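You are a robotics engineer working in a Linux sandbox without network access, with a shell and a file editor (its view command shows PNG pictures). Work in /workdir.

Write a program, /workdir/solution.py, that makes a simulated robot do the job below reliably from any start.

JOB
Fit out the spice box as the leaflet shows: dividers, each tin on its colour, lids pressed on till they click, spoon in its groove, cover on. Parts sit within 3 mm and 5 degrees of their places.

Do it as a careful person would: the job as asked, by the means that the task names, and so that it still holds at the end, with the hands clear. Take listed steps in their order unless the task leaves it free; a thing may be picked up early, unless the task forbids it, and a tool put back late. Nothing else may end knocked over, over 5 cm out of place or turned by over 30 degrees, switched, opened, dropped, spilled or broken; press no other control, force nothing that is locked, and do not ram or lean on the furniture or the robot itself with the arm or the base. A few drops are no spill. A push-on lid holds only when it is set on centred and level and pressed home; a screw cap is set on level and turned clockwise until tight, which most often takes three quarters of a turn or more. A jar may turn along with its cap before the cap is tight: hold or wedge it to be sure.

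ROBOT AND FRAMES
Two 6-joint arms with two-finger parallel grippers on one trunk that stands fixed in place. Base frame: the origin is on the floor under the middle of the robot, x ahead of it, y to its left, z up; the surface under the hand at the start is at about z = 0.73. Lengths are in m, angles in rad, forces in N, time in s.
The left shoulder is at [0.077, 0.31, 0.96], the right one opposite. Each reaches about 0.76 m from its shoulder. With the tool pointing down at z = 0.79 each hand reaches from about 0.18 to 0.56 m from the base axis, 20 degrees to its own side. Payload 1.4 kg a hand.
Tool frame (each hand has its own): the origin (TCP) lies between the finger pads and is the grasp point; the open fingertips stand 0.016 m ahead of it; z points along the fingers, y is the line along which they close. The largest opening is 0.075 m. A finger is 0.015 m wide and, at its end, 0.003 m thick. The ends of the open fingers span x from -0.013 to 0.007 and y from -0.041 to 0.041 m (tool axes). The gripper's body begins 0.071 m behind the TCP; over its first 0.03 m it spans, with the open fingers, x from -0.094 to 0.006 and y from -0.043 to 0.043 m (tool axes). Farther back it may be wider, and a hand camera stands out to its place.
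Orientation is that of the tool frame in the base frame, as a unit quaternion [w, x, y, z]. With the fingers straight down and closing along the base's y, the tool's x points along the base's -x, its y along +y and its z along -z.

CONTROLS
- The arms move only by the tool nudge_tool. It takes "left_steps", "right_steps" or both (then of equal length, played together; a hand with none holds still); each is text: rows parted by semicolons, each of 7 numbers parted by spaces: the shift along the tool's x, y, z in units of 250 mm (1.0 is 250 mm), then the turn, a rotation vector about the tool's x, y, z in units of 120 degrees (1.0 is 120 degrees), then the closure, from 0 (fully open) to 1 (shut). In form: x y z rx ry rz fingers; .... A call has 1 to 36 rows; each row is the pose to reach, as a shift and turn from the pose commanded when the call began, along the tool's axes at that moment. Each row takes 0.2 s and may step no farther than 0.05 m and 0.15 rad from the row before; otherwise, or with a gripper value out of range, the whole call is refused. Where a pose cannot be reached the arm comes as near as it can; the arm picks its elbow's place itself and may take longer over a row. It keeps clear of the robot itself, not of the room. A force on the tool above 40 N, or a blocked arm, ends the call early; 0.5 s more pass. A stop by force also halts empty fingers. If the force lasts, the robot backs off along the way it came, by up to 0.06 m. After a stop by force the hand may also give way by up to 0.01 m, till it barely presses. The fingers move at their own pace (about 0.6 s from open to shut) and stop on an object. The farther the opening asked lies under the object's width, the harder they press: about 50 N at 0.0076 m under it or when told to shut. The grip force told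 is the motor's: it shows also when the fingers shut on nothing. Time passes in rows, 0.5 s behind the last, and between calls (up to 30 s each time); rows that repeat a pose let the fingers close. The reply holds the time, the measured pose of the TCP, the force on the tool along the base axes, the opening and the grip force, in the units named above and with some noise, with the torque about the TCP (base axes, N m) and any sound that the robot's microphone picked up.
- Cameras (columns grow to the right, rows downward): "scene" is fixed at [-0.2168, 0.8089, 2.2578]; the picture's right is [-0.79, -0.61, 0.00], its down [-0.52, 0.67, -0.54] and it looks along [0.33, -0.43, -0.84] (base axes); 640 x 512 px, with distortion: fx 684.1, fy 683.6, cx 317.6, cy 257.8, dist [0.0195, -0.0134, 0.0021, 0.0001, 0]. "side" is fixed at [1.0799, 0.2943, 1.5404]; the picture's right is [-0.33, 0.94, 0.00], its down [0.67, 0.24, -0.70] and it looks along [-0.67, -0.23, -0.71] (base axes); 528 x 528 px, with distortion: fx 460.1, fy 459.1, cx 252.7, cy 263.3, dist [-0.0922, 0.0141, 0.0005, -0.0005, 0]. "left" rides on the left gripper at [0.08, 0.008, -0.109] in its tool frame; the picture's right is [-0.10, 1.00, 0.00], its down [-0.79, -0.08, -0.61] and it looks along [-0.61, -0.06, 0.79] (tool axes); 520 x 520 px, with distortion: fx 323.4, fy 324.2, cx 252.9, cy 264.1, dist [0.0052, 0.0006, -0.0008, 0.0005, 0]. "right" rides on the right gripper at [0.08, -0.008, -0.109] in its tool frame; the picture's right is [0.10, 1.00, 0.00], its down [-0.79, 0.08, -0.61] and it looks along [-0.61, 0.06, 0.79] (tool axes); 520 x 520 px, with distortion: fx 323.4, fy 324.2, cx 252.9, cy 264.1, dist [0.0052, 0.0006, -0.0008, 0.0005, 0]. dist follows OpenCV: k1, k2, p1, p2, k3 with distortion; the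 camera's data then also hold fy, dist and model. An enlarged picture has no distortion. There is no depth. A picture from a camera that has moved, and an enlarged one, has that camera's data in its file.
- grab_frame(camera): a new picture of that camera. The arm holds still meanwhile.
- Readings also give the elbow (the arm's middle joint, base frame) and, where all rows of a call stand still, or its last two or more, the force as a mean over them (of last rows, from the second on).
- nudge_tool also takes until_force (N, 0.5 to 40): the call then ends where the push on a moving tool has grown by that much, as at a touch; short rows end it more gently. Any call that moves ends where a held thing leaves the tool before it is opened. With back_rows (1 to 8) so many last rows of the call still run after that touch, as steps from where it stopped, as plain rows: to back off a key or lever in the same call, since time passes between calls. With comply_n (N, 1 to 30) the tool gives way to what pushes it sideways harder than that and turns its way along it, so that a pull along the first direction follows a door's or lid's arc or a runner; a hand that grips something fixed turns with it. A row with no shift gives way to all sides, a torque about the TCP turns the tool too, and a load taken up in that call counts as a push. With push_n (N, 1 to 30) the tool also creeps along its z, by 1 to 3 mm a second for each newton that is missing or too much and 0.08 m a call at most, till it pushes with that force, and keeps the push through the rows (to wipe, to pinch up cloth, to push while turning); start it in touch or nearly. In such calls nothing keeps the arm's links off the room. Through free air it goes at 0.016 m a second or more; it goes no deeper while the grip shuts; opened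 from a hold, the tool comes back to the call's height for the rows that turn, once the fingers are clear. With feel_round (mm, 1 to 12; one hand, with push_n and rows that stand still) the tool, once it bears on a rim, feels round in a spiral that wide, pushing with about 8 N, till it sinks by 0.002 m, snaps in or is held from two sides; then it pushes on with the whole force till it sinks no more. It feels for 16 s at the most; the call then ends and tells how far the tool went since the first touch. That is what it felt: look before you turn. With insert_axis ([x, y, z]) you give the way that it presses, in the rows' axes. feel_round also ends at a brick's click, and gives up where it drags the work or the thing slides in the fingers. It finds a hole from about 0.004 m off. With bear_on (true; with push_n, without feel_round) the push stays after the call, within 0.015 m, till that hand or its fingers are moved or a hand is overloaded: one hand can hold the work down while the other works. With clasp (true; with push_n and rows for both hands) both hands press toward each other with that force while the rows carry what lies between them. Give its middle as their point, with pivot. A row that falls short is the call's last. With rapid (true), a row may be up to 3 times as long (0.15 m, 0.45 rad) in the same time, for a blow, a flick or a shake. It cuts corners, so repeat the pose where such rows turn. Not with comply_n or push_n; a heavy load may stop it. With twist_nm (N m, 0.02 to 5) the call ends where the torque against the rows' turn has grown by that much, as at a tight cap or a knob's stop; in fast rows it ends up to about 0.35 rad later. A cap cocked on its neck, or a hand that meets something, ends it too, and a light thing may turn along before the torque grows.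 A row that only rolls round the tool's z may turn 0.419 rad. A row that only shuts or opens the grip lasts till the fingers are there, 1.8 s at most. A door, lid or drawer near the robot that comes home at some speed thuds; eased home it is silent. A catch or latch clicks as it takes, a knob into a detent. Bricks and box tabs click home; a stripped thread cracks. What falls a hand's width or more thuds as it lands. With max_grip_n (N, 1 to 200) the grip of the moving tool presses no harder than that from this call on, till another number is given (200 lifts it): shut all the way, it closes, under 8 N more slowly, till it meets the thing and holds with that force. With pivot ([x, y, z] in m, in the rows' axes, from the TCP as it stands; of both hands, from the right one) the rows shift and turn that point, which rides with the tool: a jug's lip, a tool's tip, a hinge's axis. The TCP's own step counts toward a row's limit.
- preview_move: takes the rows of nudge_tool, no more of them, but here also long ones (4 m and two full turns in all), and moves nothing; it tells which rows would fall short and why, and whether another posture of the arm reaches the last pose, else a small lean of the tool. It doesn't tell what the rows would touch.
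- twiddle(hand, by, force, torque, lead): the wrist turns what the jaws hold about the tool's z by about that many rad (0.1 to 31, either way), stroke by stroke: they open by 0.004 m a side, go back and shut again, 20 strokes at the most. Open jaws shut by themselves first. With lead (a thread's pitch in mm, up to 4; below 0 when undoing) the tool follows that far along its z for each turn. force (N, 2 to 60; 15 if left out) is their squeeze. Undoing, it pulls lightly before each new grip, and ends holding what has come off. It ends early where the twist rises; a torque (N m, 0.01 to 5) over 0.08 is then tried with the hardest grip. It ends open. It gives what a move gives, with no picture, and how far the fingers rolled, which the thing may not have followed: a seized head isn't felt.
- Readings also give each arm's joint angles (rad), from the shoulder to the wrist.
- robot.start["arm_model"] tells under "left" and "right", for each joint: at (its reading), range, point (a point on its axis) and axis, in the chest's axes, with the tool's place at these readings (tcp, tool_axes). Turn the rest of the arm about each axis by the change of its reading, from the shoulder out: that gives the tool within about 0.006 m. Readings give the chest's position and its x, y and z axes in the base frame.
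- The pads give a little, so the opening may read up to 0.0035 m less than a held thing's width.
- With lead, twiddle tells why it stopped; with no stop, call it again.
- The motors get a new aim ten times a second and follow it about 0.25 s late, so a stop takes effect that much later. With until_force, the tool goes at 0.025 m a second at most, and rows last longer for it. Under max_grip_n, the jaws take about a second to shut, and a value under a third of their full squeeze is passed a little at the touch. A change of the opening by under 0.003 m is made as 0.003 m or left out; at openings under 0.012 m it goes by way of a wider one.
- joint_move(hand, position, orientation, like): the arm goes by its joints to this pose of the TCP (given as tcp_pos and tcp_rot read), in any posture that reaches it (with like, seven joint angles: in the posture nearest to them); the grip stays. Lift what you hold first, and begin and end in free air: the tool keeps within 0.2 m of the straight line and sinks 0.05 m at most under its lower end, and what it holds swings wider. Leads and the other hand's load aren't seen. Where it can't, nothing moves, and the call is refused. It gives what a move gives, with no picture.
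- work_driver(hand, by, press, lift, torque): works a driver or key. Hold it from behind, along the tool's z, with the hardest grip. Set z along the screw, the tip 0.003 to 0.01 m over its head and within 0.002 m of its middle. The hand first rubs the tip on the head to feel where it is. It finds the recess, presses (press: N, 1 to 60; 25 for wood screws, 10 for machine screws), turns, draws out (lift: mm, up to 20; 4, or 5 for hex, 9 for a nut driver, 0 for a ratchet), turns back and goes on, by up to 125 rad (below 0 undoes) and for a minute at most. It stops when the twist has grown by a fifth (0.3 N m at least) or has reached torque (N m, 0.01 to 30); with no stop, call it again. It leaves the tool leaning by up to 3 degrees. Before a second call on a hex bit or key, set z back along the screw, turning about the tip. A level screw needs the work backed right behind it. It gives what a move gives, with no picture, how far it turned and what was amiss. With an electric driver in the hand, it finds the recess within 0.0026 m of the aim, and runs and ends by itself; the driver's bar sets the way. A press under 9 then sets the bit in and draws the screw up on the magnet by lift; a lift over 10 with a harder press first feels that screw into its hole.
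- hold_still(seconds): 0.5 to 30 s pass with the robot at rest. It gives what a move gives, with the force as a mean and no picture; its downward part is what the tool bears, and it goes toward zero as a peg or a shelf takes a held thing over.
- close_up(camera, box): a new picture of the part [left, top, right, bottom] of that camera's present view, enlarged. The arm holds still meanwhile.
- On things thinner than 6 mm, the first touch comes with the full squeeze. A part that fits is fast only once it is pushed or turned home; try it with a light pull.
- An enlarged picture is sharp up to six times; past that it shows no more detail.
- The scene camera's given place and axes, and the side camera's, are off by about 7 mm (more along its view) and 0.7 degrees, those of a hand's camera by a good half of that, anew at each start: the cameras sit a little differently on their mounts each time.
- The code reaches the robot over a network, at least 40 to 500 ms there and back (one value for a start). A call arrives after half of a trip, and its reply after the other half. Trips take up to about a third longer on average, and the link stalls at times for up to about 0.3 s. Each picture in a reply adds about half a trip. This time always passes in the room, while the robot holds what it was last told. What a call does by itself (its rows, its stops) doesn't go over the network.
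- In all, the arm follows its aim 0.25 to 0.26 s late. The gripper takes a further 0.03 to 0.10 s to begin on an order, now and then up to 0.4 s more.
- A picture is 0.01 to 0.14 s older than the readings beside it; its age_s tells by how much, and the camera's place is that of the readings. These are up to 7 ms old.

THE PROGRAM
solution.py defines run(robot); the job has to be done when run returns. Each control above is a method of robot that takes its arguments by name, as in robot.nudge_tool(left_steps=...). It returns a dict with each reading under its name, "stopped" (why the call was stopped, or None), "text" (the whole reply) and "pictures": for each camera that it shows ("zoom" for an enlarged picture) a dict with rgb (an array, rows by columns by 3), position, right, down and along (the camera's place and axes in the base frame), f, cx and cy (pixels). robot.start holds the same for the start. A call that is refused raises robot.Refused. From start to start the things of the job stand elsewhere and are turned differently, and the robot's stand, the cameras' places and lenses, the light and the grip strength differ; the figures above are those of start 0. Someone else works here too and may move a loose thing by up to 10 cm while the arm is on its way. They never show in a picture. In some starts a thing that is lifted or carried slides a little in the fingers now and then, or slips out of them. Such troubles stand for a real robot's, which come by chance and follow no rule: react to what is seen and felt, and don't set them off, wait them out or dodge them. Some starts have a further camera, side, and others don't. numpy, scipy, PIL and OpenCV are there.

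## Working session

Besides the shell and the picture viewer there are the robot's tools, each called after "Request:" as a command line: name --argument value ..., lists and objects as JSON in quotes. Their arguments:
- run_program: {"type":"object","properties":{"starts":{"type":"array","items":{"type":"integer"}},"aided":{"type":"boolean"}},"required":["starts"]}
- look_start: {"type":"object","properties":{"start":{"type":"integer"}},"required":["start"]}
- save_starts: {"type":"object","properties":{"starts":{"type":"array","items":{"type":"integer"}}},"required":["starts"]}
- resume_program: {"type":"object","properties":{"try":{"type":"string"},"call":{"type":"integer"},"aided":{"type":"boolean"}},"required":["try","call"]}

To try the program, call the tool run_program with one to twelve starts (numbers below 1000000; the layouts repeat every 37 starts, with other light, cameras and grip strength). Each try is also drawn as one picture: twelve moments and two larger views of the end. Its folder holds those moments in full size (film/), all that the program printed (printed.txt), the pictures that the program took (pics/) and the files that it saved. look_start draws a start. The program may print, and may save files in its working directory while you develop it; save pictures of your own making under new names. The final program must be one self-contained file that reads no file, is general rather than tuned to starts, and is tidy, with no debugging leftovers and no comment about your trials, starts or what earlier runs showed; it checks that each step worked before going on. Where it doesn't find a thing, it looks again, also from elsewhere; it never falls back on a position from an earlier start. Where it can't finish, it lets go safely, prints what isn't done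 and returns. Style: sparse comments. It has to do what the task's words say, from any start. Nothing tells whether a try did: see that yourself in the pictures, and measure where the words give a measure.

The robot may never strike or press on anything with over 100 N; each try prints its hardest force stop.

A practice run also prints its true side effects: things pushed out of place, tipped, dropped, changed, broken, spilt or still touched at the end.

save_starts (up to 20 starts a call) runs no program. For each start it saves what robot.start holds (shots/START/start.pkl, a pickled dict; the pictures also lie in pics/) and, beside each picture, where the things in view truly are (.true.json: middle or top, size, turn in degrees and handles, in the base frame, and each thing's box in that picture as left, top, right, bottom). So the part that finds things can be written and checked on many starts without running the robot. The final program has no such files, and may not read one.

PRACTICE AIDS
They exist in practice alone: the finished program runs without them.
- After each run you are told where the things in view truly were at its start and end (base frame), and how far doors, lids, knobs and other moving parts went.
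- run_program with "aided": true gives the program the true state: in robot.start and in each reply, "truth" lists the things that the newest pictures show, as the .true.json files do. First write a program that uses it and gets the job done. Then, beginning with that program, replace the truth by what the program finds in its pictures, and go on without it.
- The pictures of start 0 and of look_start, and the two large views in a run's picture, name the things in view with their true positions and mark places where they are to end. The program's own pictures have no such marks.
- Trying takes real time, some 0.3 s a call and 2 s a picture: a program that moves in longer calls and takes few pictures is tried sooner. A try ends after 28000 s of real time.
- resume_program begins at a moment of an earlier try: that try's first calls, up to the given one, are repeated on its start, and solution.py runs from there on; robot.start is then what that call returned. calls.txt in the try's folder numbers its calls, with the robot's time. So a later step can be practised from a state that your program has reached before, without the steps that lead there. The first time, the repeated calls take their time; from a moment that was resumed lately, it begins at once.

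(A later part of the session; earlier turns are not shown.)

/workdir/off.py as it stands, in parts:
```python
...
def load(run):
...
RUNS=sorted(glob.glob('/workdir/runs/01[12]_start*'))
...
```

```bash
cd /workdir && cat src/fit.py src/tones.py src/shapes.py src/find.py
```

```text
from core import *  #dev

ANY, SKIP = np.zeros(3), np.full(3, np.nan)
LIGHTER = unit([1, 1, 1])
WARMER = unit([0.55, 0.2, -0.75])


class Shape:
    """A thing's edges and solids in its own frame.

    An edge has a face on its left and one on its right, and an expected change of log colour:
    `rim` from the thing to what lies behind it, `crease` from the left face to the right one.
    """

    def __init__(self):
        self.rows = np.zeros((0, 7, 3))
        self.walls, self.blocks, self.drums = [], [], []
        self.trust = 1.0

    def add(self, *columns):
        self.rows = np.concatenate([self.rows, np.stack(np.broadcast_arrays(*columns, self.trust), 1)])

    def line(self, a, b, left=UP, right=UP, rim=SKIP, crease=SKIP, step=0.004):
        a, b = np.asarray(a, float), np.asarray(b, float)
        n = max(2, round(np.linalg.norm(b - a) / step))
        self.add(a + np.outer((np.arange(n) + 0.5) / n, b - a), unit(b - a), left, right, rim, crease)

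    def outline(self, corners, z, rim=SKIP, crease=SKIP, face="top", step=0.004):
        """A level polygon, anticlockwise: a solid's top or foot, a hole's mouth, or paint."""
        for a, b in zip(corners, np.roll(corners, -1, 0)):
            a, b = np.r_[a, z], np.r_[b, z]
            self.line(a, b, *self.faces(face, unit(np.cross(b - a, UP))), rim, crease, step)

    def ring(self, r, z, rim=SKIP, crease=SKIP, face="top", at=(0, 0), n=48):
        a = np.linspace(0, 2 * np.pi, n, endpoint=False)
        out = np.column_stack([np.cos(a), np.sin(a), 0 * a])
        self.add(np.r_[at, z] + r * out, np.cross(UP, out), *self.faces(face, out), rim, crease)

    @staticmethod
    def faces(face, out):
        slope = 0.8 * out + 0.6 * UP
        return {"top": (UP, out), "foot": (out, -UP), "mouth": (-out, UP), "paint": (UP, UP), "band": (out, out),
                "above slope": (UP, slope), "below slope": (slope, out)}[face]

    def block(self, low, high):
        self.blocks.append((low, high))

    def edges(self, eye):
        """Points, tangents, expected contrasts and weights of the edges that face the eye."""
        P, D, left, right, rim, crease, trust = self.rows.transpose(1, 0, 2)
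        look = unit(eye - P)
        a, b = np.sum(left * look, 1, keepdims=True), np.sum(right * look, 1, keepdims=True)
        want = np.where((a > 0) & (b > 0), crease, np.where(a > 0, rim, -rim))
        ok = (np.maximum(a, b)[:, 0] > 0.12) & ~np.isnan(want[:, 0])
        parts = [(P[ok], D[ok], want[ok], trust[ok, 0])]
        for r, z0, z1, rim in self.walls:
            far = np.hypot(*eye[:2])
            for side in (1, -1) if far > 1.5 * r else ():
                a = np.arctan2(eye[1], eye[0]) + side * np.arccos(r / far)
                P = np.array([[r * np.cos(a), r * np.sin(a), z] for z in np.arange(z0, z1, 0.0015)])
                parts.append((P, np.tile(side * UP, (len(P), 1)), np.tile(rim, (len(P), 1)), np.ones(len(P))))
        return [np.concatenate(c) for c in zip(*parts)]

    def hides(self, eye, P, grow=0.0):
        """Which of the points P lie behind one of the solids."""
        d = P - eye
        d = np.where(np.abs(d) < 1e-9, 1e-9, d)
        end = 1 - 0.0003 / np.linalg.norm(d, axis=1)
        hidden = np.zeros(len(P), bool)
        for low, high in self.blocks:
            t0, t1 = (np.subtract(low, grow) - eye) / d, (np.add(high, grow) - eye) / d
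            hidden |= np.maximum(np.minimum(t0, t1).max(1), 0) < np.minimum(np.maximum(t0, t1).min(1), end)
        for r, z0, z1 in self.drums:
            a, b = np.sum(d[:, :2] ** 2, 1), d[:, :2] @ eye[:2]
            root = np.sqrt(np.maximum(b * b - a * (eye[:2] @ eye[:2] - (r + grow) ** 2), 0))
            t0, t1 = (z0 - grow - eye[2]) / d[:, 2], (z1 + grow - eye[2]) / d[:, 2]
            enter = np.maximum((-b - root) / a, np.minimum(t0, t1))
            hidden |= np.maximum(enter, 0) < np.minimum(np.minimum((-b + root) / a, np.maximum(t0, t1)), end)
        return hidden


class Trace:
    """A shape's visible edges in one view, with the picture's contrast across each of them."""

    def __init__(self, view, shape, T, others, reach):
        self.view = view
        eye = apply(inv(T), view.T[:3, 3])
        P, D, want, trust = shape.edges(eye)
        W = apply(T, P)
        ok = (apply(inv(view.T), W)[:, 2] > 0.02) & view.clear(view.project(W)) & ~shape.hides(eye, P, -0.0001)
        for other, pose in others:
            ok[ok] = ~other.hides(apply(inv(pose), view.T[:3, 3]), apply(inv(pose), W[ok]), 0.001)
        along = view.project(apply(T, P + 1e-4 * D)) - view.project(W)
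        scale = view.f[0] / np.linalg.norm(P - eye, axis=1)
        ok &= np.linalg.norm(along, axis=1) > 2e-5 * scale
        self.P, self.trust, self.scale, want, along = P[ok], trust[ok], scale[ok], want[ok], unit(along[ok])
        self.uv, self.normal = view.project(W[ok]), np.column_stack([-along[:, 1], along[:, 0]])
        if not ok.any():
            return
        self.span = int(np.clip(reach * np.median(self.scale), 3, 70))
        self.steps = np.arange(-self.span, self.span + 1.0)
        at = self.uv[:, None] + self.normal[:, None] * np.arange(-self.span - 2, self.span + 3)[:, None]
        strip = sum(view.sample(at + k * along[:, None]) for k in (-1.5, -0.5, 0.5, 1.5)) / 4
        self.slope = strip[:, 2:] - strip[:, :-2]
        logs = np.log(strip + 12)
        change = logs[:, 3:-1] - logs[:, 1:-3]
        score = np.where(want.any(1)[:, None], np.einsum("nsc,nc->ns", change, want), np.linalg.norm(change, axis=2))
        self.score = np.maximum(score, 0) * view.clear(at[:, 2:-2])

    def jacobian(self, T):
        """How each edge moves across itself, in pixels, with a twist of the thing."""
        C = inv(self.view.T) @ T
        X, n = apply(C, self.P), self.normal * self.view.f
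        g = np.column_stack([n, -np.sum(n * X[:, :2], 1) / X[:, 2]]) / X[:, 2:] @ C[:3, :3]
        return np.hstack([g, np.cross(self.P, g)])

    def match(self, faint):
        s, i = self.score, np.arange(len(self.P))
        peak = (s >= np.roll(s, 1, 1)) & (s >= np.roll(s, -1, 1)) & (s > faint)
        best = np.argmax(peak * s ** 0.5 * np.exp(-1.5 * (self.steps / self.span) ** 2), 1)
        self.found = peak[i, best] & (np.abs(self.steps[best]) < self.span)
        line = np.einsum("nsc,nc->ns", self.slope, unit(self.slope[i, best + 1]))
        a, b, c = line[i, best], line[i, best + 1], line[i, best + 2]
        fine = np.clip(0.5 * (c - a) / np.maximum(2 * b - a - c, 1e-3), -0.8, 0.8)
        self.seen = self.uv + self.normal * (self.steps[best] + fine)[:, None]
        self.weight = self.found * self.trust * np.minimum(s[i, best] / (3 * faint), 1)

    def miss(self, T):
        return np.sum((self.seen - self.view.project(apply(T, self.P))) * self.normal, 1)


class Fit:
    """The pose T that lays a shape's edges on those in the views, near a guess with the spread sigma."""

    def __init__(self, views, shape, guess, sigma, others=(), search=None, reach=(0.003, 0.0015, 0.001), faint=0.05):
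        self.T, self.support, self.count, self.info = guess, 0.0, 0, np.zeros((6, 6))
        self.look = lambda r: [t for t in (Trace(v, shape, self.T, others, r) for v in views) if len(t.P)]
        if search is not None:
            self.search(np.asarray(search, float))
        prior = np.diag(np.asarray(sigma, float) ** -2)
        for r in reach:
            self.traces = self.look(r)
            if not self.traces:
                self.support = self.count = 0
                return
            for t in self.traces:
                t.match(faint)
            weight = np.concatenate([t.weight for t in self.traces])
            span = np.concatenate([np.full(len(t.P), t.span) for t in self.traces])
            J = np.vstack([t.jacobian(self.T) for t in self.traces])
            for soft in (0.4, 0.3, 0.2, 0.15, 0.15):
                miss = np.concatenate([t.miss(self.T) for t in self.traces])
                w = weight / (1 + (miss / (soft * span)) ** 2) ** 2
                self.info = (J.T * w) @ J
                pull = (J.T * w) @ miss - prior @ untwist(inv(guess) @ self.T)
                self.T = self.T @ twist(np.linalg.solve(self.info + prior, pull))
        self.good = (weight > 0) & (np.abs(miss) < np.maximum(0.3 * span, 0.9))
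        self.support, self.count = self.good.mean(), int(self.good.sum())
        self.spread = np.sqrt(np.diag(np.linalg.inv(self.info + prior)))

    def search(self, half):
        """Move to the best pose on a grid of this half width in each of the six freedoms."""
        traces = self.look(0.001)
        if not traces:
            return
        lever = np.r_[1, 1, 1, np.full(3, max(np.linalg.norm(t.P, axis=1).max() for t in traces))]
        used = np.count_nonzero(half)
        cell = max((np.prod(2 * (half * lever)[half > 0]) / 6000) ** (1 / used), 0.0005)
        axes = [np.linspace(-h, h, 1 + 2 * int(np.ceil(h * k / cell))) for h, k in zip(half, lever)]
        grid = np.stack(np.meshgrid(*axes), -1).reshape(-1, 6).astype(np.float32)
        total = np.zeros(len(grid))
        for t in self.look(np.linalg.norm(half * lever) + 0.001):
            score = (t.score / (t.score + 0.2)).astype(np.float32)
            wide = int(cell * np.median(t.scale) / 2)
            score = cv2.dilate(score, np.ones((1, 2 * wide + 1), np.uint8))
            score = np.pad(score, ((0, 0), (1, 1)))
            J = t.jacobian(self.T).astype(np.float32)
            for i in range(len(J)):
                total += score[i, np.clip(grid @ J[i] + t.span + 1.5, 0, 2 * t.span + 2).astype(int)]
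        self.T = self.T @ twist(grid[np.argmax(total * (1 - 0.03 * np.sum((grid / np.maximum(half, 1e-9)) ** 2, 1)))])
from core import *  #dev

# Log colour of each material: red less green, blue less green, green less the table's; then their spreads.
MATERIALS = {
    "table": (0.16, -0.29, 0.0, 0.06, 0.09, 0.6),
    "red": (1.2, -0.1, -1.0, 0.35, 0.2, 0.6),
    "yellow": (0.12, -1.2, 0.1, 0.1, 0.4, 0.6),
    "green": (-0.9, -0.6, -0.3, 0.4, 0.25, 0.6),
    "blue": (-0.7, 0.6, -0.6, 0.4, 0.25, 0.6),
    "purple": (0.5, 0.8, -0.9, 0.25, 0.3, 0.6),
    "black": (-0.03, 0.07, -1.0, 0.12, 0.12, 0.5),
    "felt": (0.95, 0.25, -1.2, 0.3, 0.15, 0.6),
    "brown": (0.45, -0.12, -0.9, 0.2, 0.14, 0.6),
}


def tones(view):
    """Log colours with the camera's cast and exposure taken out, judged by the table's wood."""
    logs = np.log(cv2.GaussianBlur(view.img, (0, 0), 0.7) + 10)
    out = np.dstack([logs[..., 0] - logs[..., 1], logs[..., 2] - logs[..., 1], logs[..., 1]])
    some = out[::4, ::4][(view.blocked[::4, ::4] == 0) & (view.img[::4, ::4].max(2) < 250)]
    some, wood = some[some[:, 2] > np.log(70)], np.array([0.16, -0.29, np.log(140)])
    found = wood
    for radius in (0.2, 0.12, 0.1):
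        near = some[np.linalg.norm(some[:, :2] - found[:2], axis=1) < radius]
        found = np.median(near, 0) if len(near) > 150 else found
    return (out - found + [*wood[:2], 0]).astype(np.float32)


def likeness(view, material):
    if view.maps is None:
        view.maps = {"tones": tones(view)}
    if material not in view.maps:
        m = np.array(MATERIALS[material], np.float32)
        d = np.sum(((view.maps["tones"] - m[:3]) / m[3:]) ** 2, 2)
        view.maps[material] = 1 / (1 + (d / 2) ** 3)
    return view.maps[material]
from fit import *  #dev
from tones import *  #dev

TABLE = 0.73
FLOOR = 0.01
SPOTS = {"red": (0.06, 0.03), "yellow": (0.0, 0.03), "green": (-0.06, 0.03),
         "blue": (0.06, -0.03), "black": (0.0, -0.03), "purple": (-0.06, -0.03)}
FINGER = np.array([[6.3, 23.5, -52.4], [5.5, 7.7, -12.4], [5.4, 2.9, 15.2], [4.4, 0.5, 15.7],
                   [-6.1, 0.5, 15.7], [-18.9, 0.45, 1.25], [-54, 2.7, -38.6]]) / 1000


def finger_shape(opening):
    s = Shape()
    for side in (1, -1):
        V = ((FINGER + [0, opening / 2, 0]) * [1, side, 1])[::side]
        for a, b in zip(V, V[1:]):
            s.line(a, b, [1, 0, 0], [1, 0, 0], crease=LIGHTER, step=0.0012 if max(a[2], b[2]) > 0.01 else 0.003)
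    return s


def gripper_parts(opening):
    """Convex sets of points, in the tool's frame, that hold the fingers and the gripper's body."""
    parts = [np.array([[x, y, z] for x in (-0.09, 0.006) for y in (-0.05, 0.05) for z in (-0.069, -0.11)])]
    for side in (1, -1):
        V = np.vstack([FINGER, [[0.007, 0.002, -0.07], [0.007, 0.025, -0.07], [-0.07, 0.025, -0.07],
                                [-0.07, 0.002, -0.07], [0.0055, 0, -0.0124], [-0.031, 0, -0.0124]]])
        V = (V + [0, opening / 2, 0]) * [1, side, 1]
        parts += [V[V[:, 2] > -0.013], V[V[:, 2] < -0.012]]
    return parts


def oblong(x0, x1, y0, y1):
    return np.array([[x0, y0], [x1, y0], [x1, y1], [x0, y1]])


def contrast(inside, outside):
    """The direction of the change in log colour from one material to another."""
    a, b, light = np.subtract(MATERIALS[outside][:3], MATERIALS[inside][:3])
    return unit([light + a, light, light + b])


def box_shape():
    """The box, from the middle of its six spots on its floor."""
    s = Shape()
    s.trust = 3
    for colour, at in SPOTS.items():
        s.ring(0.0227, 0, crease=contrast(colour, "table"), face="paint", at=at, n=28)
    s.trust = 1
    s.outline(oblong(-0.0878, 0.0878, -0.0578, 0.0578), 0, crease=-LIGHTER, face="paint")
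    s.trust = 0.3
    s.outline(oblong(-0.0877, 0.0877, -0.0578, 0.0578), 0.028, rim=LIGHTER, crease=LIGHTER, face="mouth")
    s.outline(oblong(-0.0621, 0.0621, -0.0943, -0.064), 0.028, rim=ANY, crease=LIGHTER, face="mouth")
    lip, shoulder = oblong(-0.0932, 0.0932, -0.0998, 0.0632), oblong(-0.0994, 0.0994, -0.106, 0.0694)
    s.outline(lip, 0.027, crease=-LIGHTER)
    s.trust = 0.6
    s.outline(lip, 0.0278, rim=LIGHTER, face="above slope")
    s.outline(shoulder, 0.02, rim=LIGHTER, crease=-LIGHTER, face="below slope")
    for x0, x1, y0, y1, z in [(-93, -88, -99.5, 63, 27.5), (88, 93, -99.5, 63, 27.5),
                              (-93, 93, 58, 63, 27.5), (-93, 93, -64, -58, 27.5),
                              (-93, 93, -99.5, -94.5, 27.5), (-99, -93, -106, 69, 20),
                              (93, 99, -106, 69, 20), (-99, 99, 63, 69, 20),
                              (-99, 99, -106, -94.5, 20), (-99, 99, -106, 69, 0)]:
        s.block(np.array([x0, y0, -10]) / 1000, np.array([x1, y1, z]) / 1000)
    return s
from shapes import *  #dev

AREA = (0.12, 0.86, -0.52, 0.62)


def patch(x0, x1, y0, y1, step):
    xs, ys = (np.linspace(a, b, int((b - a) / step + 1.5)) for a, b in ((x0, x1), (y0, y1)))
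    return np.stack(np.meshgrid(xs, ys), -1).reshape(-1, 2)


def disc(r1, step, r0=0.0):
    P = patch(-r1, r1, -r1, r1, step)
    return P[(np.hypot(*P.T) <= r1 * 1.01) & (np.hypot(*P.T) >= r0)]


class Plan:
    """Views laid onto level planes and averaged, where patterns of materials can be sought."""

    def __init__(self, views, area=AREA, cell=0.004, border=0.145):
        self.views, self.cell, self.border = views, cell, int(border / cell) + 1
        xs, ys = (np.arange(a - self.border * cell, b + self.border * cell, cell) for a, b in (area[:2], area[2:]))
        self.xy = np.stack(np.meshgrid(xs, ys, indexing="ij"), -1)
        self.planes, self.layers = {}, {}

    def layer(self, material, z):
        if z not in self.planes:
            P = np.dstack([self.xy, np.full(self.xy.shape[:2], TABLE + z)])
            self.planes[z] = []
            for view in self.views:
                X = apply(inv(view.T), P)
                uv = view.pixels(X).astype(np.float32)
                weight = view.clear(uv) * (X[..., 2] > 0.03) * np.clip(0.4 / np.linalg.norm(X, axis=2), 0, 1) ** 2
                self.planes[z].append((view, uv, weight.astype(np.float32)))
        if (material, z) not in self.layers:
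            total = sum(w * cv2.remap(likeness(v, material), uv, None, cv2.INTER_LINEAR) for v, uv, w in self.planes[z])
            self.layers[material, z] = (total + 0.015) / (sum(w for _, _, w in self.planes[z]) + 0.05)
        return self.layers[material, z]

    def scores(self, pattern, yaw=0.0):
        b, (n, m) = self.border, self.xy.shape[:2]
        total = np.zeros((n - 2 * b, m - 2 * b), np.float32)
        for material, z, points, weight in pattern:
            layer = self.layer(material, z) * (weight / len(points))
            for i, j in np.rint(points @ rot(UP * yaw)[:2, :2].T / self.cell).astype(int):
                total += layer[b + i:n - b + i, b + j:m - b + j]
        return total

    def seek(self, pattern, yaws=(0.0,), count=1, apart=0.04):
        """The best places for a pattern, as (score, x, y, yaw)."""
        stack = np.array([self.scores(pattern, yaw) for yaw in yaws])
        best, turn, found = stack.max(0), stack.argmax(0), []
        xy = self.xy[self.border:-self.border, self.border:-self.border]
        for _ in range(count):
            at = np.unravel_index(np.argmax(best), best.shape)
            found.append((float(best[at]), *xy[at], yaws[turn[at]]))
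            best[np.linalg.norm(xy - xy[at], axis=2) < apart] = -9
        return found


FRAME = np.vstack([patch(-0.093, 0.093, y, y, 0.015) for y in (-0.1, -0.061, 0.063)]
                  + [patch(x, x, -0.09, 0.055, 0.015) for x in (-0.093, 0.093)])
BOX_PATTERN = ([(colour, FLOOR, disc(0.014, 0.014) + at, 0.1) for colour, at in SPOTS.items()]
               + [("felt", 0.028, patch(-0.05, 0.05, -0.085, -0.073, 0.012), 0.2), ("brown", 0.034, FRAME, 0.2)])
```

```bash
cd /workdir && cat src/arm.py src/calib.py src/plan0.py solution.py devkit.py off.py dv.py
```

```text
from kin import *  #dev
from shapes import *  #dev

OPEN = 0.075
ROW = np.array([0.25] * 3 + [np.radians(120)] * 3)
MASSES = np.array([0, 1.4, 0.98, 0.46, 0.35, 0.7])
# Errors of an arm: six joint zeros, the give of four joints under load, and the place and tilt of its foot.
ERROR_MEAN = np.r_[np.radians([0, 0.26, -0.77, 0.3, 0, 0, 0.05, 0.13, 0.54, 1]), 0.002, -0.001, -0.0027, 0, -0.0145]
ERROR_SPREAD = np.r_[np.radians([0.5, 0.25, 0.3, 2.5, 2, 2.5, 0.02, 0.07, 0.1, 0.2]), 0.012, 0.004, 0.002, 0.004, 0.006]


class Trouble(Exception):
    pass


class Link:
    """The robot, with its latest readings."""

    def __init__(self, robot):
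        self.robot, self.last = robot, robot.start

    def call(self, control, **arguments):
        try:
            reply = getattr(self.robot, control)(**arguments)
        except self.robot.Refused as refusal:
            raise Trouble(f"{control} was refused: {refusal}")
        if "left_tcp_pos" in reply:
            self.last = reply
        return reply


class Arm:
    """One arm. Poses are true poses of the TCP unless they are called told."""

    def __init__(self, link, name):
        self.link, self.name = link, name
        self.chain = Chain(link.last, name)
        self.mount = MOUNT[name]
        self.errors = ERROR_MEAN.copy()
        self.aim = self.told()
        self.closure = float(np.clip(1 - self.reading("opening") / OPEN, 0, 1))

    def reading(self, what):
        return self.link.last[f"{self.name}_{what}"]

    def told(self):
        return frame(self.reading("tcp_pos"), from_quat(self.reading("tcp_rot")))

    def sensitivity(self, told):
        """The tool's shift and turn, in base axes, for each of the arm's errors."""
        q = self.chain.joints(told)
        P, A, T = self.chain.axes(q)
        centres = np.array([P[0], (P[1] + P[2]) / 2, (P[2] + P[3]) / 2, (P[3] + P[4]) / 2, P[5],
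                            apply(T, [-0.03, 0, -0.11])])
        torque = [A[i] @ np.cross(MASSES[i:] @ (centres[i:] - P[i]), -9.81 * UP) for i in range(1, 5)]
        J = np.vstack([np.cross(A, T[:3, 3] - P).T, A.T])
        tilt = np.vstack([np.cross(np.eye(3)[:2], T[:3, 3] - P[0]).T, np.eye(3)[:, :2]])
        return q, np.hstack([J, J[:, 1:5] * torque, np.eye(6)[:, :3], tilt]), np.array(torque)

    def true(self, told):
        q, _, torque = self.sensitivity(told)
        e, foot = self.errors, frame(self.chain.point[0])
        bent = q + e[:6] + np.r_[0, e[6:10] * torque, 0]
        return foot @ twist(np.r_[e[10:], 0]) @ inv(foot) @ self.chain.fk(bent) @ inv(self.chain.fk(q)) @ told

    def order(self, T):
        told = T
        for _ in range(3):
            told = told @ inv(self.true(told)) @ T
        return told

    def pose(self):
        return self.true(self.told())

    def reaches(self, T, margin=0.07):
        return self.chain.ik(T, margin) is not None

    def nearest(self, T):
        """T, drawn in toward the shoulder or pushed out as far as it takes to reach it."""
        out = np.r_[unit(T[:2, 3] - self.chain.base), 0]
        for shift in np.r_[0, np.outer(np.arange(0.005, 0.2, 0.005), [-1, 1]).ravel()]:
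            if self.reaches(frame(out * shift) @ T):
                return frame(out * shift) @ T
        return None

    def route(self, A, B, step=0.035):
        """Poses from A to B that turn about the vertical as far as they can, so that a load stays upright."""
        w, _, _, z = to_quat(B[:3, :3] @ A[:3, :3].T)
        turn = wrap(2 * np.arctan2(z, w))
        for turn in (turn, turn - 2 * np.pi * np.sign(turn)):
            rest = rotvec(A[:3, :3].T @ rot(-UP * turn) @ B[:3, :3])
            n = int(max(np.linalg.norm(B[:3, 3] - A[:3, 3]) / step, (abs(turn) + np.linalg.norm(rest)) / 0.13)) + 1
            path = [frame(A[:3, 3] + (B[:3, 3] - A[:3, 3]) * s, rot(UP * turn * s) @ A[:3, :3] @ rot(rest * s))
                    for s in np.arange(1, n) / n]
            path = [T if self.reaches(T, 0.02) else self.nearest(T) for T in path]
            if all(T is not None for T in path):
                return path + [B]
        return None

    def send(self, aims, **options):
        """Play told poses as rows; the reply is that of the last call or of the one that stopped."""
        rows = [self.aim]
        for T in aims:
            d = untwist(inv(rows[-1]) @ T)
            n = int(max(np.linalg.norm(d[:3]) / 0.045, np.linalg.norm(d[3:]) / 0.145)) + 1
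            rows += [rows[-1] @ twist(d * k / n) for k in range(1, n + 1)]
        for first in range(1, len(rows), 36):
            part = rows[first:first + 36]
            text = "; ".join(" ".join(f"{v:.5f}" for v in [*untwist(inv(self.aim) @ T) / ROW, self.closure])
                             for T in part)
            reply = self.link.call("nudge_tool", **{f"{self.name}_steps": text}, **options)
            self.aim = part[-1]
            if reply["stopped"] or "out of reach" in reply["text"]:
                self.aim = self.told()
                break
        return reply

    def follow(self, path, **options):
        return self.send([self.order(T) for T in path], **options)

    def move(self, T, step=0.035, rest=2, **options):
        path = self.route(self.true(self.aim), T, step)
        if path is None:
            raise Trouble(f"the {self.name} arm finds no way")
        return self.follow(path + [T] * rest, **options)

    def wobble(self, T, pivot=(0, 0, 0), size=0.025, rows=12):
        """Poses that rock about a point and die down at T, which frees the joints of their friction."""
        out = unit(np.r_[T[:2, 3] - self.chain.base, 0])
        axis = T[:3, :3].T @ (out + np.cross(UP, out) + UP)
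        turns = [size * (1 - k / rows) * (-1) ** (k // 2) for k in range(rows)]
        return [T @ frame(pivot) @ frame(R=rot(axis * a)) @ inv(frame(pivot)) for a in turns] + [T] * 2

    def grip(self, opening, **options):
        self.closure = float(np.clip(1 - opening / OPEN, 0, 1))
        return self.send([self.aim] * 2, **options)

    def look(self, box=None):
        if box is None:
            view = View(self.link.call("grab_frame", camera=self.name)["pictures"][self.name])
        else:
            view = View(self.link.call("close_up", camera=self.name, box=box)["pictures"]["zoom"])
        view.arm, view.opening = self, self.reading("opening")
        self.place(view)
        return view

    def place(self, view):
        """Give a view its true pose and mark what the gripper hides."""
        view.tool = self.true(view.told @ inv(MOUNT[self.name]))
        view.T = view.tool @ self.mount
        view.blocked[:] = 0
        for part in gripper_parts(view.opening):
            hull = cv2.convexHull(np.clip(view.pixels(apply(inv(self.mount), part)), -1e4, 1e4).astype(np.int32))
            cv2.fillConvexPoly(view.blocked, hull, 1)
            cv2.polylines(view.blocked, [hull], True, 1, int(view.f[0] / 50))
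from arm import *  #dev
from find import *  #dev

BOX = box_shape()
LEVEL = [0, 1, 5]


def find_mount(arm, views):
    """Set where the camera sits on the gripper, from the outline of the open fingers."""
    for view in views:
        view.T, view.blocked[:] = MOUNT[arm.name], 0
        view.blocked[355:] = 1
    fit = Fit(views, finger_shape(views[0].opening), np.eye(4), [0.004] * 3 + [0.004] * 3,
              search=[0.013, 0.009, 0.013, 0, 0, 0])
    if fit.support > 0.5:
        arm.mount = inv(fit.T) @ MOUNT[arm.name]
    for view in views:
        arm.place(view)
    return fit.support


def sight_box(view, area=AREA):
    """The empty box in one view of an arm whose errors may still be unknown."""
    score, x, y, yaw = Plan([view], area, 0.006).seek(BOX_PATTERN, np.arange(60) * np.pi / 30)[0]
    if score < 0.4:
        return None
    fit = Fit([view], BOX, flat(x, y, TABLE + FLOOR, yaw), [0.02] * 3 + [0.05] * 3,
              reach=(0.012, 0.008, 0.005, 0.003, 0.002, 0.0015))
    return fit if fit.support > 0.6 and fit.count > 120 else None


def calibrate(arms, sightings, box):
    """Fit the arms' errors and the box's place so that all sightings agree; returns the box and their misses."""
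    n = len(ERROR_SPREAD)
    prior = np.r_[np.tile(ERROR_SPREAD, len(arms)) ** -2, 0, 0, 0]
    noise = np.diag(np.repeat([0.0008, 0.0021], 3) ** 2)
    for _ in range(4):
        H = np.diag(prior)
        pull = -prior * np.concatenate([arm.errors - ERROR_MEAN for arm in arms] + [np.zeros(3)])
        misses = []
        for view, seen, info in sightings:
            arm, told = view.arm, view.told @ inv(MOUNT[view.arm.name])
            tool = arm.true(told)
            miss = untwist(inv(box) @ tool @ arm.mount @ seen)
            S = arm.sensitivity(told)[1]
            S[:3] += np.cross(S[3:].T, box[:3, 3] - tool[:3, 3]).T
            J = np.hstack([np.kron(np.eye(2), box[:3, :3].T) @ S * (a is arm) for a in arms] + [-np.eye(6)[:, LEVEL]])
            W = np.linalg.inv(np.linalg.inv(info) + noise)
            W /= max(1, miss @ W @ miss / 25) ** 0.5
            H += J.T @ W @ J
            pull -= J.T @ W @ miss
            misses.append(miss)
        step = np.linalg.solve(H, pull)
        for i, arm in enumerate(arms):
            arm.errors += step[i * n:(i + 1) * n]
        box = box @ flat(step[-3], step[-2], 0, step[-1])
    return box, np.array(misses)
from arm import *  #dev

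SURVEY = {"left": [(0.3, 0.1, 0.2), (0.3, 0.1, -0.15), (-0.4, -0.3, -0.15), (-0.4, -0.3, 0.3), (-0.9, -0.8, 0.1)],
          "right": [(0.2, -0.25, 0.3), (0.2, -0.1, -0.15), (0.8, 0.5, -0.15), (0.8, 0.3, 0.3), (0.8, 0.8, 0.25)]}
PARK = {"left": 0.35, "right": 0.15}


def survey_pose(arm, bearing, yaw, lean):
    r = 0.29 + 0.2 * lean
    return frame(np.r_[arm.chain.base + r * np.array([np.cos(bearing), np.sin(bearing)]), 0.97], pointing(yaw, lean))


def park_pose(arm):
    return survey_pose(arm, PARK[arm.name], PARK[arm.name] * 0, 0.0)


def gazing(arm, point, R, distance, row=130):
    """The tool's pose with these axes from which its camera has the point in the given row."""
    ray = R @ arm.mount[:3, :3] @ unit([0, (row - 264) / 324, 1])
    return frame(point - distance * ray - R @ arm.mount[:3, 3], R)


def calibration_poses(arm, centre, count):
    """Poses that see the box and together tell the most about the arm's errors."""
    rng = np.random.default_rng(0)
    bearing = np.arctan2(*(centre[:2] - arm.chain.base)[::-1])
    poses = []
    for yaw, lean, side, distance in rng.uniform([-1.7, -0.25, -0.5, 0.25], [1.7, 0.55, 0.5, 0.36], (1500, 4)):
        T = gazing(arm, centre, pointing(bearing + yaw, lean) @ rot([side, 0, 0]), distance)
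        steep = (T @ arm.mount)[2, 3] - centre[2] > 0.72 * distance
        if steep and T[2, 3] > TABLE + 0.14 and 0.27 < T[0, 3] < centre[0] + 0.02 and arm.reaches(T, 0.12):
            poses.append(T)
    rows = [arm.sensitivity(T)[1] * ERROR_SPREAD / np.repeat([0.0007, 0.002], 3)[:, None] for T in poses[:120]]
    info, chosen = np.eye(len(ERROR_SPREAD)), []
    for _ in range(count):
        best = int(np.argmax([np.linalg.slogdet(info + J.T @ J)[1] for J in rows]))
        J = rows.pop(best)
        info += J.T @ J
        chosen.append(poses.pop(best))
    return sorted(chosen, key=lambda T: arm.chain.joints(T)[5])
import sys; sys.path.insert(0,'/workdir')
from devkit import *
from plan0 import *
np.set_printoptions(precision=1,suppress=True,linewidth=170)
def run(robot):
    R=Rec(robot); L=Link(R); A={h:Arm(L,h) for h in ('left','right')}
    box=[t for t in R.start['truth'] if t['name']=='spice box'][0]; c=np.r_[box['centre'][:2],.74]
    W=[]
    try:
        for h in ('left','right'):
            a=A[h]; a.closure=1.
            for s in SURVEY[h]:
                a.move(survey_pose(a,*s),rest=3); a.look()
            a.closure=0.
            for T in calibration_poses(a,c,6):
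                a.move(T,rest=3); a.look(); e0=untwist(inv(T)@a.pose())
                if len(W)%6<1:
                    a.follow(a.wobble(T))
                W.append((h,T,e0,untwist(inv(T)@a.pose())))
            a.move(park_pose(a))
    finally:
        R.save(); pickle.dump(W,open('w.pkl','wb'))
    print(R.log[-1][3],R.log[-1][2]['t'],[l[2]['stopped'] for l in R.log if l[2].get('stopped')])
import sys; sys.path.insert(0,'/workdir'); sys.path.insert(0,'/workdir/src')
import pickle, time
class Rec:
    """logs every call"""
    def __init__(s,robot):
        s._r=robot; s.start=robot.start; s.Refused=robot.Refused
        s.log=[('start',{},{k:v for k,v in robot.start.items() if k!='pictures'},0)]; s.t0=time.time()
    def __getattr__(s,name):
        def f(**k):
            r=getattr(s._r,name)(**k)
            s.log.append((name,k,{a:b for a,b in r.items() if a!='pictures'},time.time()-s.t0)); return r
        return f
    def save(s): pickle.dump(s.log,open('log.pkl','wb'))
"""offline access to recorded runs"""
import sys; sys.path.insert(0,'/workdir')
from dv import *
from arm import *
from find import *
class Stub:
    Refused=Exception
def load(run):
    log=pickle.load(open(run+'/log.pkl','rb')); r=Stub(); r.start=log[0][2]; L=Link(r); A={h:Arm(L,h) for h in('left','right')}
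    fs=sorted(glob.glob(run+'/pics/*.png')); V=[]; last=r.start
    def mk(f,h,n):
        v=View(loadpic(f)); v.arm=A[h]; v.opening=last[h+'_opening']; v.name=f.split('/')[-1][:-4]; v.n=n; v.last=last; A[h].place(v); V.append(v)
    for h in A: mk(run+f'/pics/000_{h}.png',h,0)
    fs=[f for f in fs if '/000_' not in f]; T={}
    for n,(name,k,rep,t) in enumerate(log):
        if 'left_tcp_pos' in rep: last=rep
        if name in('grab_frame','close_up'):
            f=fs.pop(0)
            if k['camera'] in A: mk(f,k['camera'],n)
        for t in rep.get('truth',[]):
            if not any(np.linalg.norm(np.subtract(o['centre'],t['centre']))<.005 for o in T.get(t['name'],[])): T.setdefault(t['name'],[]).append(t)
    return A,V,T,log
def boxT(T):
    b=T['spice box'][0]; return flat(*b['centre'][:2],.74,np.radians(b['yaw']))@flat(0,.01825)
RUNS=sorted(glob.glob('/workdir/runs/01[12]_start*'))
from calib import *
def calib_run(run,verbose=False):
    A,V,T,log=load(run); S=[]; fits=[]
    for h,a in A.items():
        vs=[v for v in V if v.arm is a]
        sup=find_mount(a,[v for v in vs if v.opening>.07][:7])
        for v in vs: a.place(v)
        for v in vs[:12]:
            f=sight_box(v,(.25,.7,-.1,.35))
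            if f: S.append((v,inv(v.T)@f.T,f.info)); fits.append(f)
            if verbose: print(v.name,f and (round(f.support,2),f.count))
    B=fits[0].T; B,m=calibrate(list(A.values()),S,flat(*B[:2,3],.74,yaw_of(B)))
    for v in V: v.arm.place(v)
    return A,V,T,log,B,m,S
import sys; sys.path.insert(0,'/workdir/src')
from core import *
import json, glob, pickle
np.set_printoptions(precision=4,suppress=True,linewidth=170)
def loadpic(f):
    p=json.load(open(f[:-4]+'.json')); p['rgb']=cv2.imread(f)[:,:,::-1].copy(); return p
def show(ims,out='tmp/a.jpg',cols=3,W=600):
    U=[]
    H=max(int(im.shape[0]*W/im.shape[1]) for im in ims)
    for im in ims:
        sc=W/im.shape[1]; im=cv2.resize(np.clip(im,0,255).astype(np.uint8),(W,int(im.shape[0]*sc)),interpolation=cv2.INTER_AREA if sc<1 else cv2.INTER_CUBIC)
        if im.ndim==2: im=np.dstack([im]*3)
        t=np.zeros((H,W,3),np.uint8); t[:im.shape[0]]=im; U.append(t)
    while len(U)%cols: U.append(np.zeros((H,W,3),np.uint8))
    cv2.imwrite('/workdir/'+out,np.vstack([np.hstack(U[i:i+cols]) for i in range(0,len(U),cols)])[:,:,::-1],[cv2.IMWRITE_JPEG_QUALITY,92])
def dots(im,uv,col=(0,255,0),s=1,r=1):
    for u in np.asarray(uv).reshape(-1,2):
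        if np.all(np.abs(u)<5000): cv2.circle(im,(int((u[0]+.5)*s*8-4),int((u[1]+.5)*s*8-4)),int(r*8),col,-1,cv2.LINE_AA,3)

def drawfit(f,s=2,views=None,crop=True,gamma=.8):
    out=[]; k=0
    for t in f.traces:
        im=cv2.resize((255*(t.view.img/255)**gamma).astype(np.uint8),None,fx=s,fy=s,interpolation=cv2.INTER_CUBIC)
        g=f.good[k:k+len(t.P)]; k+=len(t.P); uv=t.view.project(apply(f.T,t.P))
        dots(im,uv[g],(0,255,0),s,1); dots(im,uv[~g],(255,0,255),s,1)
        if crop:
            c=(uv.min(0)+uv.max(0))/2*s; h=np.ptp(uv,axis=0).max()*s/2+25
            im=cv2.getRectSubPix(im,(int(2*h),int(2*h)),tuple(map(float,c)))
        out.append(im)
    return out
```

```bash
cd /workdir && cat tmp/s4.py tmp/s5.py tmp/s7.py tmp/s6.py; ls runs/012_start0 runs/012_start0/pics | head -60; ./py - <<'E'
from off import *
A,V,T,log=load(RUNS[2])
for k,v in T.items(): print(k,v[0], len(v))
E
```

```text
from off import *
def views4():
    r=Stub(); r.start=pickle.load(open('shots/4/start.pkl','rb')); a=Arm(Link(r),'left')
    def mk(f):
        v=View(loadpic(f)); v.arm=a; v.opening=.075; v.name=f.split('/')[-1][:3]; a.place(v); return v
    import os
    if os.path.exists('tmp/a4.pkl'): a.errors,a.mount,B=pickle.load(open('tmp/a4.pkl','rb'))
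    else:
        V=[mk(f) for f in sorted(glob.glob('runs/007_start4/pics/*left.png'))]; find_mount(a,V[:8]); S=[]
        for v in V:
            f=sight_box(v,(.4,.56,.08,.22))
            if f: S.append((v,inv(v.T)@f.T,f.info)); B=f.T
        B,m=calibrate([a],S,flat(*B[:2,3],.74,yaw_of(B))); print(m.std(0),B); pickle.dump((a.errors,a.mount,B),open('tmp/a4.pkl','wb'))
    return {v.name:v for v in (mk(f) for f in sorted(glob.glob('runs/009_start4/pics/*.png'))[4:] if int(f.split('/')[-1][:3])<92)},B
def refine(fn,x0,views,T,sig=(.0015,.0015,.0015,.003,.003,.003),reach=(.002,.001,.0007),px=.002,faint=.05):
    """fit shape parameters, a pose and a small error for each view"""
    from scipy.optimize import least_squares
    x=np.array(x0,float); n=len(x); Ts=[Fit([v],fn(x),T,[.005,.005,.001,.002,.002,.02],search=[.004,.004,0,0,0,0]).T for v in views]
    for r in reach:
        S=fn(x); obs=[]
        for v,Tv in zip(views,Ts):
            t=Trace(v,S,Tv,(),r); t.match(faint); eye=apply(inv(Tv),v.T[:3,3]); P=S.edges(eye)[0]
            sel=np.array([np.argmin(np.linalg.norm(P-p,axis=1)) for p in t.P])
            dP=[]
            for i in range(n):
                y=x.copy(); y[i]+=1e-7; Q=fn(y).edges(eye)[0]; dP.append((Q-P)[sel]/1e-7 if len(Q)==len(P) else 0*P[sel])
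            obs.append((t,np.array(dP),t.P.copy()))
        def F(y):
            R=[]
            for k,((t,dP,P0),v) in enumerate(zip(obs,views)):
                t.P=P0+np.tensordot(y[:n],dP,1); Tv=T@twist(y[n:n+6])@twist(y[n+6+6*k:n+12+6*k])
                R+=[(t.miss(Tv)/t.scale/.0003)[t.found],y[n+6+6*k:n+12+6*k]/sig]
            return np.concatenate(R+[(x+y[:n]-x0)/px,y[n:n+6]/[.03,.03,.0003,.002,.002,.1]])
        y=least_squares(F,np.r_[np.zeros(n+6),np.ravel([untwist(inv(T)@t) for t in Ts])],loss='cauchy',x_scale=1e-3).x
        x=x+y[:n]; T=T@twist(y[n:n+6]); T=flat(*T[:2,3],T[2,3]-y[n+2],yaw_of(T)); Ts=[T@frame([0,0,y[n+2]])@twist(y[n+6+6*k:n+12+6*k]) for k in range(len(views))]
    return x,T,Ts
from tmp.s4 import *
V,B=views4(); np.set_printoptions(precision=2)
G=contrast('green','table')
def tin(x):
    s=Shape(); R,z0,z1,ro,ri=x; H=.042
    s.ring(R,z0,crease=G,face='band'); s.ring(R,z1,crease=-G,face='band'); s.walls.append((R,.006,.028,G))
    s.ring(ri,H,crease=LIGHTER,rim=-LIGHTER,face='mouth'); s.ring(ro,H,rim=WARMER,crease=WARMER)
    s.drums.append((.0205,0,.04)); return s
x0=np.array([23.5,7,31,22.3,21.3])/1e3
vs=[V[k] for k in('076','081','090')]
T=Fit(vs,tin(x0),flat(.415,-.057,.73),[.01,.01,.001,.001,.001,.001],search=[.025,.025,0,0,0,0]).T
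x,T,Ts=refine(tin,x0,vs,T); print('tin',x*1e3,T[:3,3]); ims=[]
for v,Tv in zip(vs,Ts): ims+=drawfit(Fit([v],tin(x),Tv,[1e-5]*6,reach=(.0007,)),2)
def lid(x):
    s=Shape(); R,h,rk,H,hk=x
    s.ring(R,h,rim=WARMER,crease=WARMER); s.ring(rk,H,rim=LIGHTER,n=24); s.walls.append((rk,.017,.0225,LIGHTER)); s.ring(hk,h,rim=LIGHTER,face='foot',n=24)
    s.drums.append((.0065,.008,.023)); return s
x0=np.array([24.7,8,6.8,23.5,6])/1e3
vs=[V[k] for k in('086','080','075','089')]
T=Fit(vs,lid(x0),flat(.504,-.015,.73),[.01,.01,.001,.001,.001,.001],search=[.025,.025,0,0,0,0]).T
x,T,Ts=refine(lid,x0,vs,T); print('lid',x*1e3,T[:3,3])
for v,Tv in list(zip(vs,Ts))[:3]: ims+=drawfit(Fit([v],lid(x),Tv,[1e-5]*6,reach=(.0007,)),2 if v.f[0]>400 else 6)
show(ims,cols=3,W=500)
from tmp.s6 import *
np.set_printoptions(precision=2)
BT=contrast('brown','table')
def rack(x):
    s=Shape(); a,b,h,r0,r1,hr,L,l,w,H,y1=x
    s.outline(oblong(-a,a,-b,b),h,rim=BT,step=.005)
    for sx in(1,-1):
        for y0,y2 in((-b,-.0375),(-.0305,-.0035),(.0035,.0305),(.0375,b)):
            xs=sorted((sx*r0,sx*r1)); s.outline(oblong(*xs,y0,y2),hr,crease=-LIGHTER,rim=ANY,step=.0047); s.block((xs[0]+.001,y0+.001,0),(xs[1]-.001,y2-.001,.014))
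    for y,hl in((y1,L),(0,l),(-y1,l)):
        s.outline(oblong(-hl,hl,y-w,y+w),H,rim=-LIGHTER,crease=-LIGHTER,step=.0051); s.block((-hl+.001,y-.002,.006),(hl-.001,y+.002,.031))
    s.block((-.052,-.044,0),(.052,.044,.005))
    return s
x0=np.array([54,46,6,36.5,47.5,17,90,60,2.5,32,34])/1e3
vs=[V[k] for k in('018','023','028','033','038')]
T=Fit(vs,rack(x0),R,[.01,.01,.001,.001,.001,.05],search=[.012,.012,0,0,0,.04]).T
x,T,Ts=refine(rack,x0,vs,T,reach=(.0025,.0015,.001)); print('rack',x*1e3,T[:3,3]); ims=[]
for v,Tv in list(zip(vs,Ts))[:3]: ims+=drawfit(Fit([v],rack(x),Tv,[1e-5]*6,reach=(.001,)),1.5)
def spoon(x):
    s=Shape(); x0,w0,w1,h0,h1,cx,a,b,hb=x
    c=[[x0,-w0,h0],[.023,-w1,h1],[.023,w1,h1],[x0,w0,h0]]
    for i in(0,2,3): s.line(c[i],c[(i+1)%4],crease=WARMER,step=.00301)
    for t in np.linspace(-2.8,2.8,30): s.add(np.array([[cx+a*np.cos(t),b*np.sin(t),hb]]),unit([-a*np.sin(t),b*np.cos(t),0]),UP,UP,SKIP,WARMER)
    return s
x0=np.array([-54,4.2,2.2,3,3,38.7,15.3,10.5,6])/1e3
vs=[V[k] for k in('055','060','065')]
T=Fit(vs,spoon(x0),S,[.01,.01,.001,.001,.001,.05],search=[.012,.012,0,0,0,.04]).T
x,T,Ts=refine(spoon,x0,vs,T,px=.004,sig=(.003,.003,.0007,.002,.002,.003)); print('spoon',x*1e3,T[:3,3])
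for v,Tv in list(zip(vs,Ts))[:3]: ims+=drawfit(Fit([v],spoon(x),Tv,[1e-5]*6,reach=(.001,)),2)
def cover(x):
    s=Shape(); a,b,H,ga,gb,w,rb,rk,hk=x
    s.outline(oblong(-a,a,-b,b),H,rim=LIGHTER,crease=-LIGHTER,step=.00501)
    s.outline(oblong(-ga,ga,-gb,gb),H,crease=-LIGHTER,face='paint',step=.00501); s.outline(oblong(-ga+w,ga-w,-gb+w,gb-w),H,crease=LIGHTER,face='paint',step=.00501)
    s.ring(rb,H+.001,crease=-LIGHTER,face='paint',n=24); s.ring(rk,hk,rim=-LIGHTER,n=24); s.drums.append((.008,.05,.073))
    return s
x0=np.array([99.5,87.75,50,88,76,2,12,9,74])/1e3
vs=[V[k] for k in('069','070','017','022','027','032')]
C=flat(.614,.468,.73,np.radians(86.5))
T=Fit(vs,cover(x0),C,[.01,.01,.001,.001,.001,.05],search=[.012,.012,0,0,0,.04]).T
x,T,Ts=refine(cover,x0,vs,T,px=.006,reach=(.006,.004,.002,.001)); print('cover',x*1e3,T[:3,3])
for v,Tv in list(zip(vs,Ts))[:3]: ims+=drawfit(Fit([v],cover(x),Tv,[1e-5]*6,reach=(.001,)),1.5)
show(ims,cols=3,W=500)
from tmp.s4 import *
V,B=views4()
def ortho(v,T,z,hx,hy,res=.0003):
    xs=np.arange(-hx,hx,res); ys=np.arange(hy,-hy,-res); P=np.dstack([*np.meshgrid(xs,ys),np.full((len(ys),len(xs)),z)])
    im=cv2.remap(v.rgb,v.project(apply(T,P)).astype(np.float32),None,cv2.INTER_CUBIC); im=(255*(im/255)**.7).astype(np.uint8)
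    for x in np.arange(-.2,.2,.01):
        for y in np.arange(-.2,.2,.01): cv2.circle(im,(int((x+hx)/res),int((hy-y)/res)),3 if abs(x)<1e-6 and abs(y)<1e-6 else 1,(0,255,255),-1)
    return im
R=flat(.4+.004,.404-.0,.73,np.radians(-96.5)); S=flat(.302+.004,.193,.73,np.radians(-122.5))
if __name__=='__main__':
  show([ortho(V['018'],R,.012,.1,.065),ortho(V['023'],R,.012,.1,.065),ortho(V['033'],R,.006,.1,.065),ortho(V['028'],R,.032,.1,.065),ortho(V['065'],S,.004,.066,.04,.0002),ortho(V['055'],S,.004,.066,.04,.0002)],cols=2,W=760)
runs/012_start0:
cal.pkl
calls.txt
film
film.png
log.pkl
pics
printed.txt
solution.py
w.pkl

runs/012_start0/pics:
000_left.json
000_left.png
000_right.json
000_right.png
000_scene.json
000_scene.png
000_side.json
000_side.png
002_left.json
002_left.png
004_left.json
004_left.png
007_left.json
007_left.png
009_left.json
009_left.png
012_left.json
012_left.png
014_left.json
014_left.png
018_left.json
018_left.png
021_left.json
021_left.png
023_left.json
023_left.png
026_left.json
026_left.png
029_left.json
029_left.png
033_right.json
033_right.png
035_right.json
035_right.png
038_right.json
038_right.png
040_right.json
040_right.png
043_right.json
043_right.png
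045_right.json
045_right.png
049_right.json
049_right.png
052_right.json
052_right.png
054_right.json
054_right.png
spice box {'name': 'spice box', 'centre': [0.515, 0.132, 0.749], 'size': [0.199, 0.176, 0.038], 'yaw': -97.0, 'tilt': 0, 'foot_top_z': [0.73, 0.768]} 1
long divider {'name': 'long divider', 'centre': [0.387, 0.411, 0.749], 'size': [0.18, 0.005, 0.026], 'yaw': -75.0, 'tilt': 0, 'foot_top_z': [0.736, 0.762]} 1
short divider {'name': 'short divider', 'centre': [0.355, 0.402, 0.749], 'size': [0.12, 0.005, 0.026], 'yaw': -75.0, 'tilt': 0, 'foot_top_z': [0.736, 0.762]} 2
cardamom tin {'name': 'cardamom tin', 'centre': [0.441, -0.033, 0.751], 'size': [0.047, 0.047, 0.042], 'yaw': -157.0, 'tilt': 0, 'foot_top_z': [0.73, 0.772]} 1
ginger tin {'name': 'ginger tin', 'centre': [0.277, -0.081, 0.751], 'size': [0.047, 0.047, 0.042], 'yaw': -19.0, 'tilt': 0, 'foot_top_z': [0.73, 0.772]} 1
cinnamon tin {'name': 'cinnamon tin', 'centre': [0.477, -0.176, 0.751], 'size': [0.047, 0.047, 0.042], 'yaw': -102.0, 'tilt': 0, 'foot_top_z': [0.73, 0.772]} 1
cloves tin {'name': 'cloves tin', 'centre': [0.352, -0.193, 0.751], 'size': [0.047, 0.047, 0.042], 'yaw': 137.0, 'tilt': 0, 'foot_top_z': [0.73, 0.772]} 1
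pepper tin {'name': 'pepper tin', 'centre': [0.421, -0.284, 0.751], 'size': [0.047, 0.047, 0.042], 'yaw': -115.0, 'tilt': 0, 'foot_top_z': [0.73, 0.772]} 1
fennel tin {'name': 'fennel tin', 'centre': [0.362, -0.037, 0.751], 'size': [0.047, 0.047, 0.042], 'yaw': 23.0, 'tilt': 0, 'foot_top_z': [0.73, 0.772]} 1
steel spice spoon {'name': 'steel spice spoon', 'centre': [0.339, 0.245, 0.733], 'size': [0.108, 0.021, 0.006], 'yaw': 124.0, 'tilt': 0, 'foot_top_z': [0.73, 0.736]} 1
spice box cover {'name': 'spice box cover', 'centre': [0.528, 0.37, 0.768], 'size': [0.199, 0.176, 0.075], 'yaw': -88.0, 'tilt': 0, 'foot_top_z': [0.73, 0.805]} 1
tin lid {'name': 'tin lid', 'centre': [0.555, -0.028, 0.742], 'size': [0.052, 0.05, 0.024], 'yaw': 154.0, 'tilt': 0, 'foot_top_z': [0.73, 0.754]} 4
```

View /workdir/start0/pics/000_scene.png

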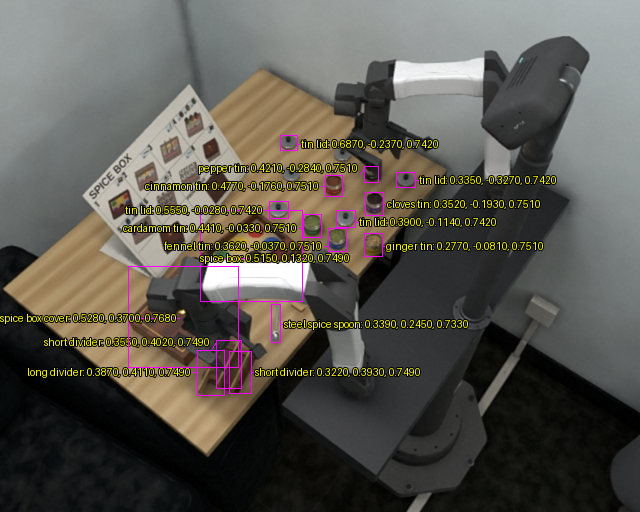

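```bash
cd /workdir && cat tmp/tile.py; R=runs/012_start0/pics; ./py tmp/tile.py tmp/a.jpg 3 520 $R/002_left.png $R/007_left.png $R/009_left.png $R/033_right.png $R/035_right.png $R/040_right.png
```

```text
import sys, cv2, numpy as np
out=sys.argv[1]; cols=int(sys.argv[2]); W=int(sys.argv[3]); fs=sys.argv[4:]
T=[]
for f in fs:
    im=cv2.imread(f); sc=W/max(im.shape[:2]); im=cv2.resize(im,None,fx=sc,fy=sc,interpolation=cv2.INTER_AREA if sc<1 else cv2.INTER_CUBIC)
    T.append((im,f))
H=max(t.shape[0] for t,_ in T)
U=[]
for im,f in T:
    t=np.zeros((H,W,3),np.uint8); t[:im.shape[0],:im.shape[1]]=im[:H,:W]
    cv2.putText(t,f.split('/')[-1][:-4],(3,15),0,0.5,(0,255,255),1); U.append(t)
while len(U)%cols: U.append(np.zeros((H,W,3),np.uint8))
cv2.imwrite(out,np.vstack([np.hstack(U[i:i+cols]) for i in range(0,len(U),cols)]))
```

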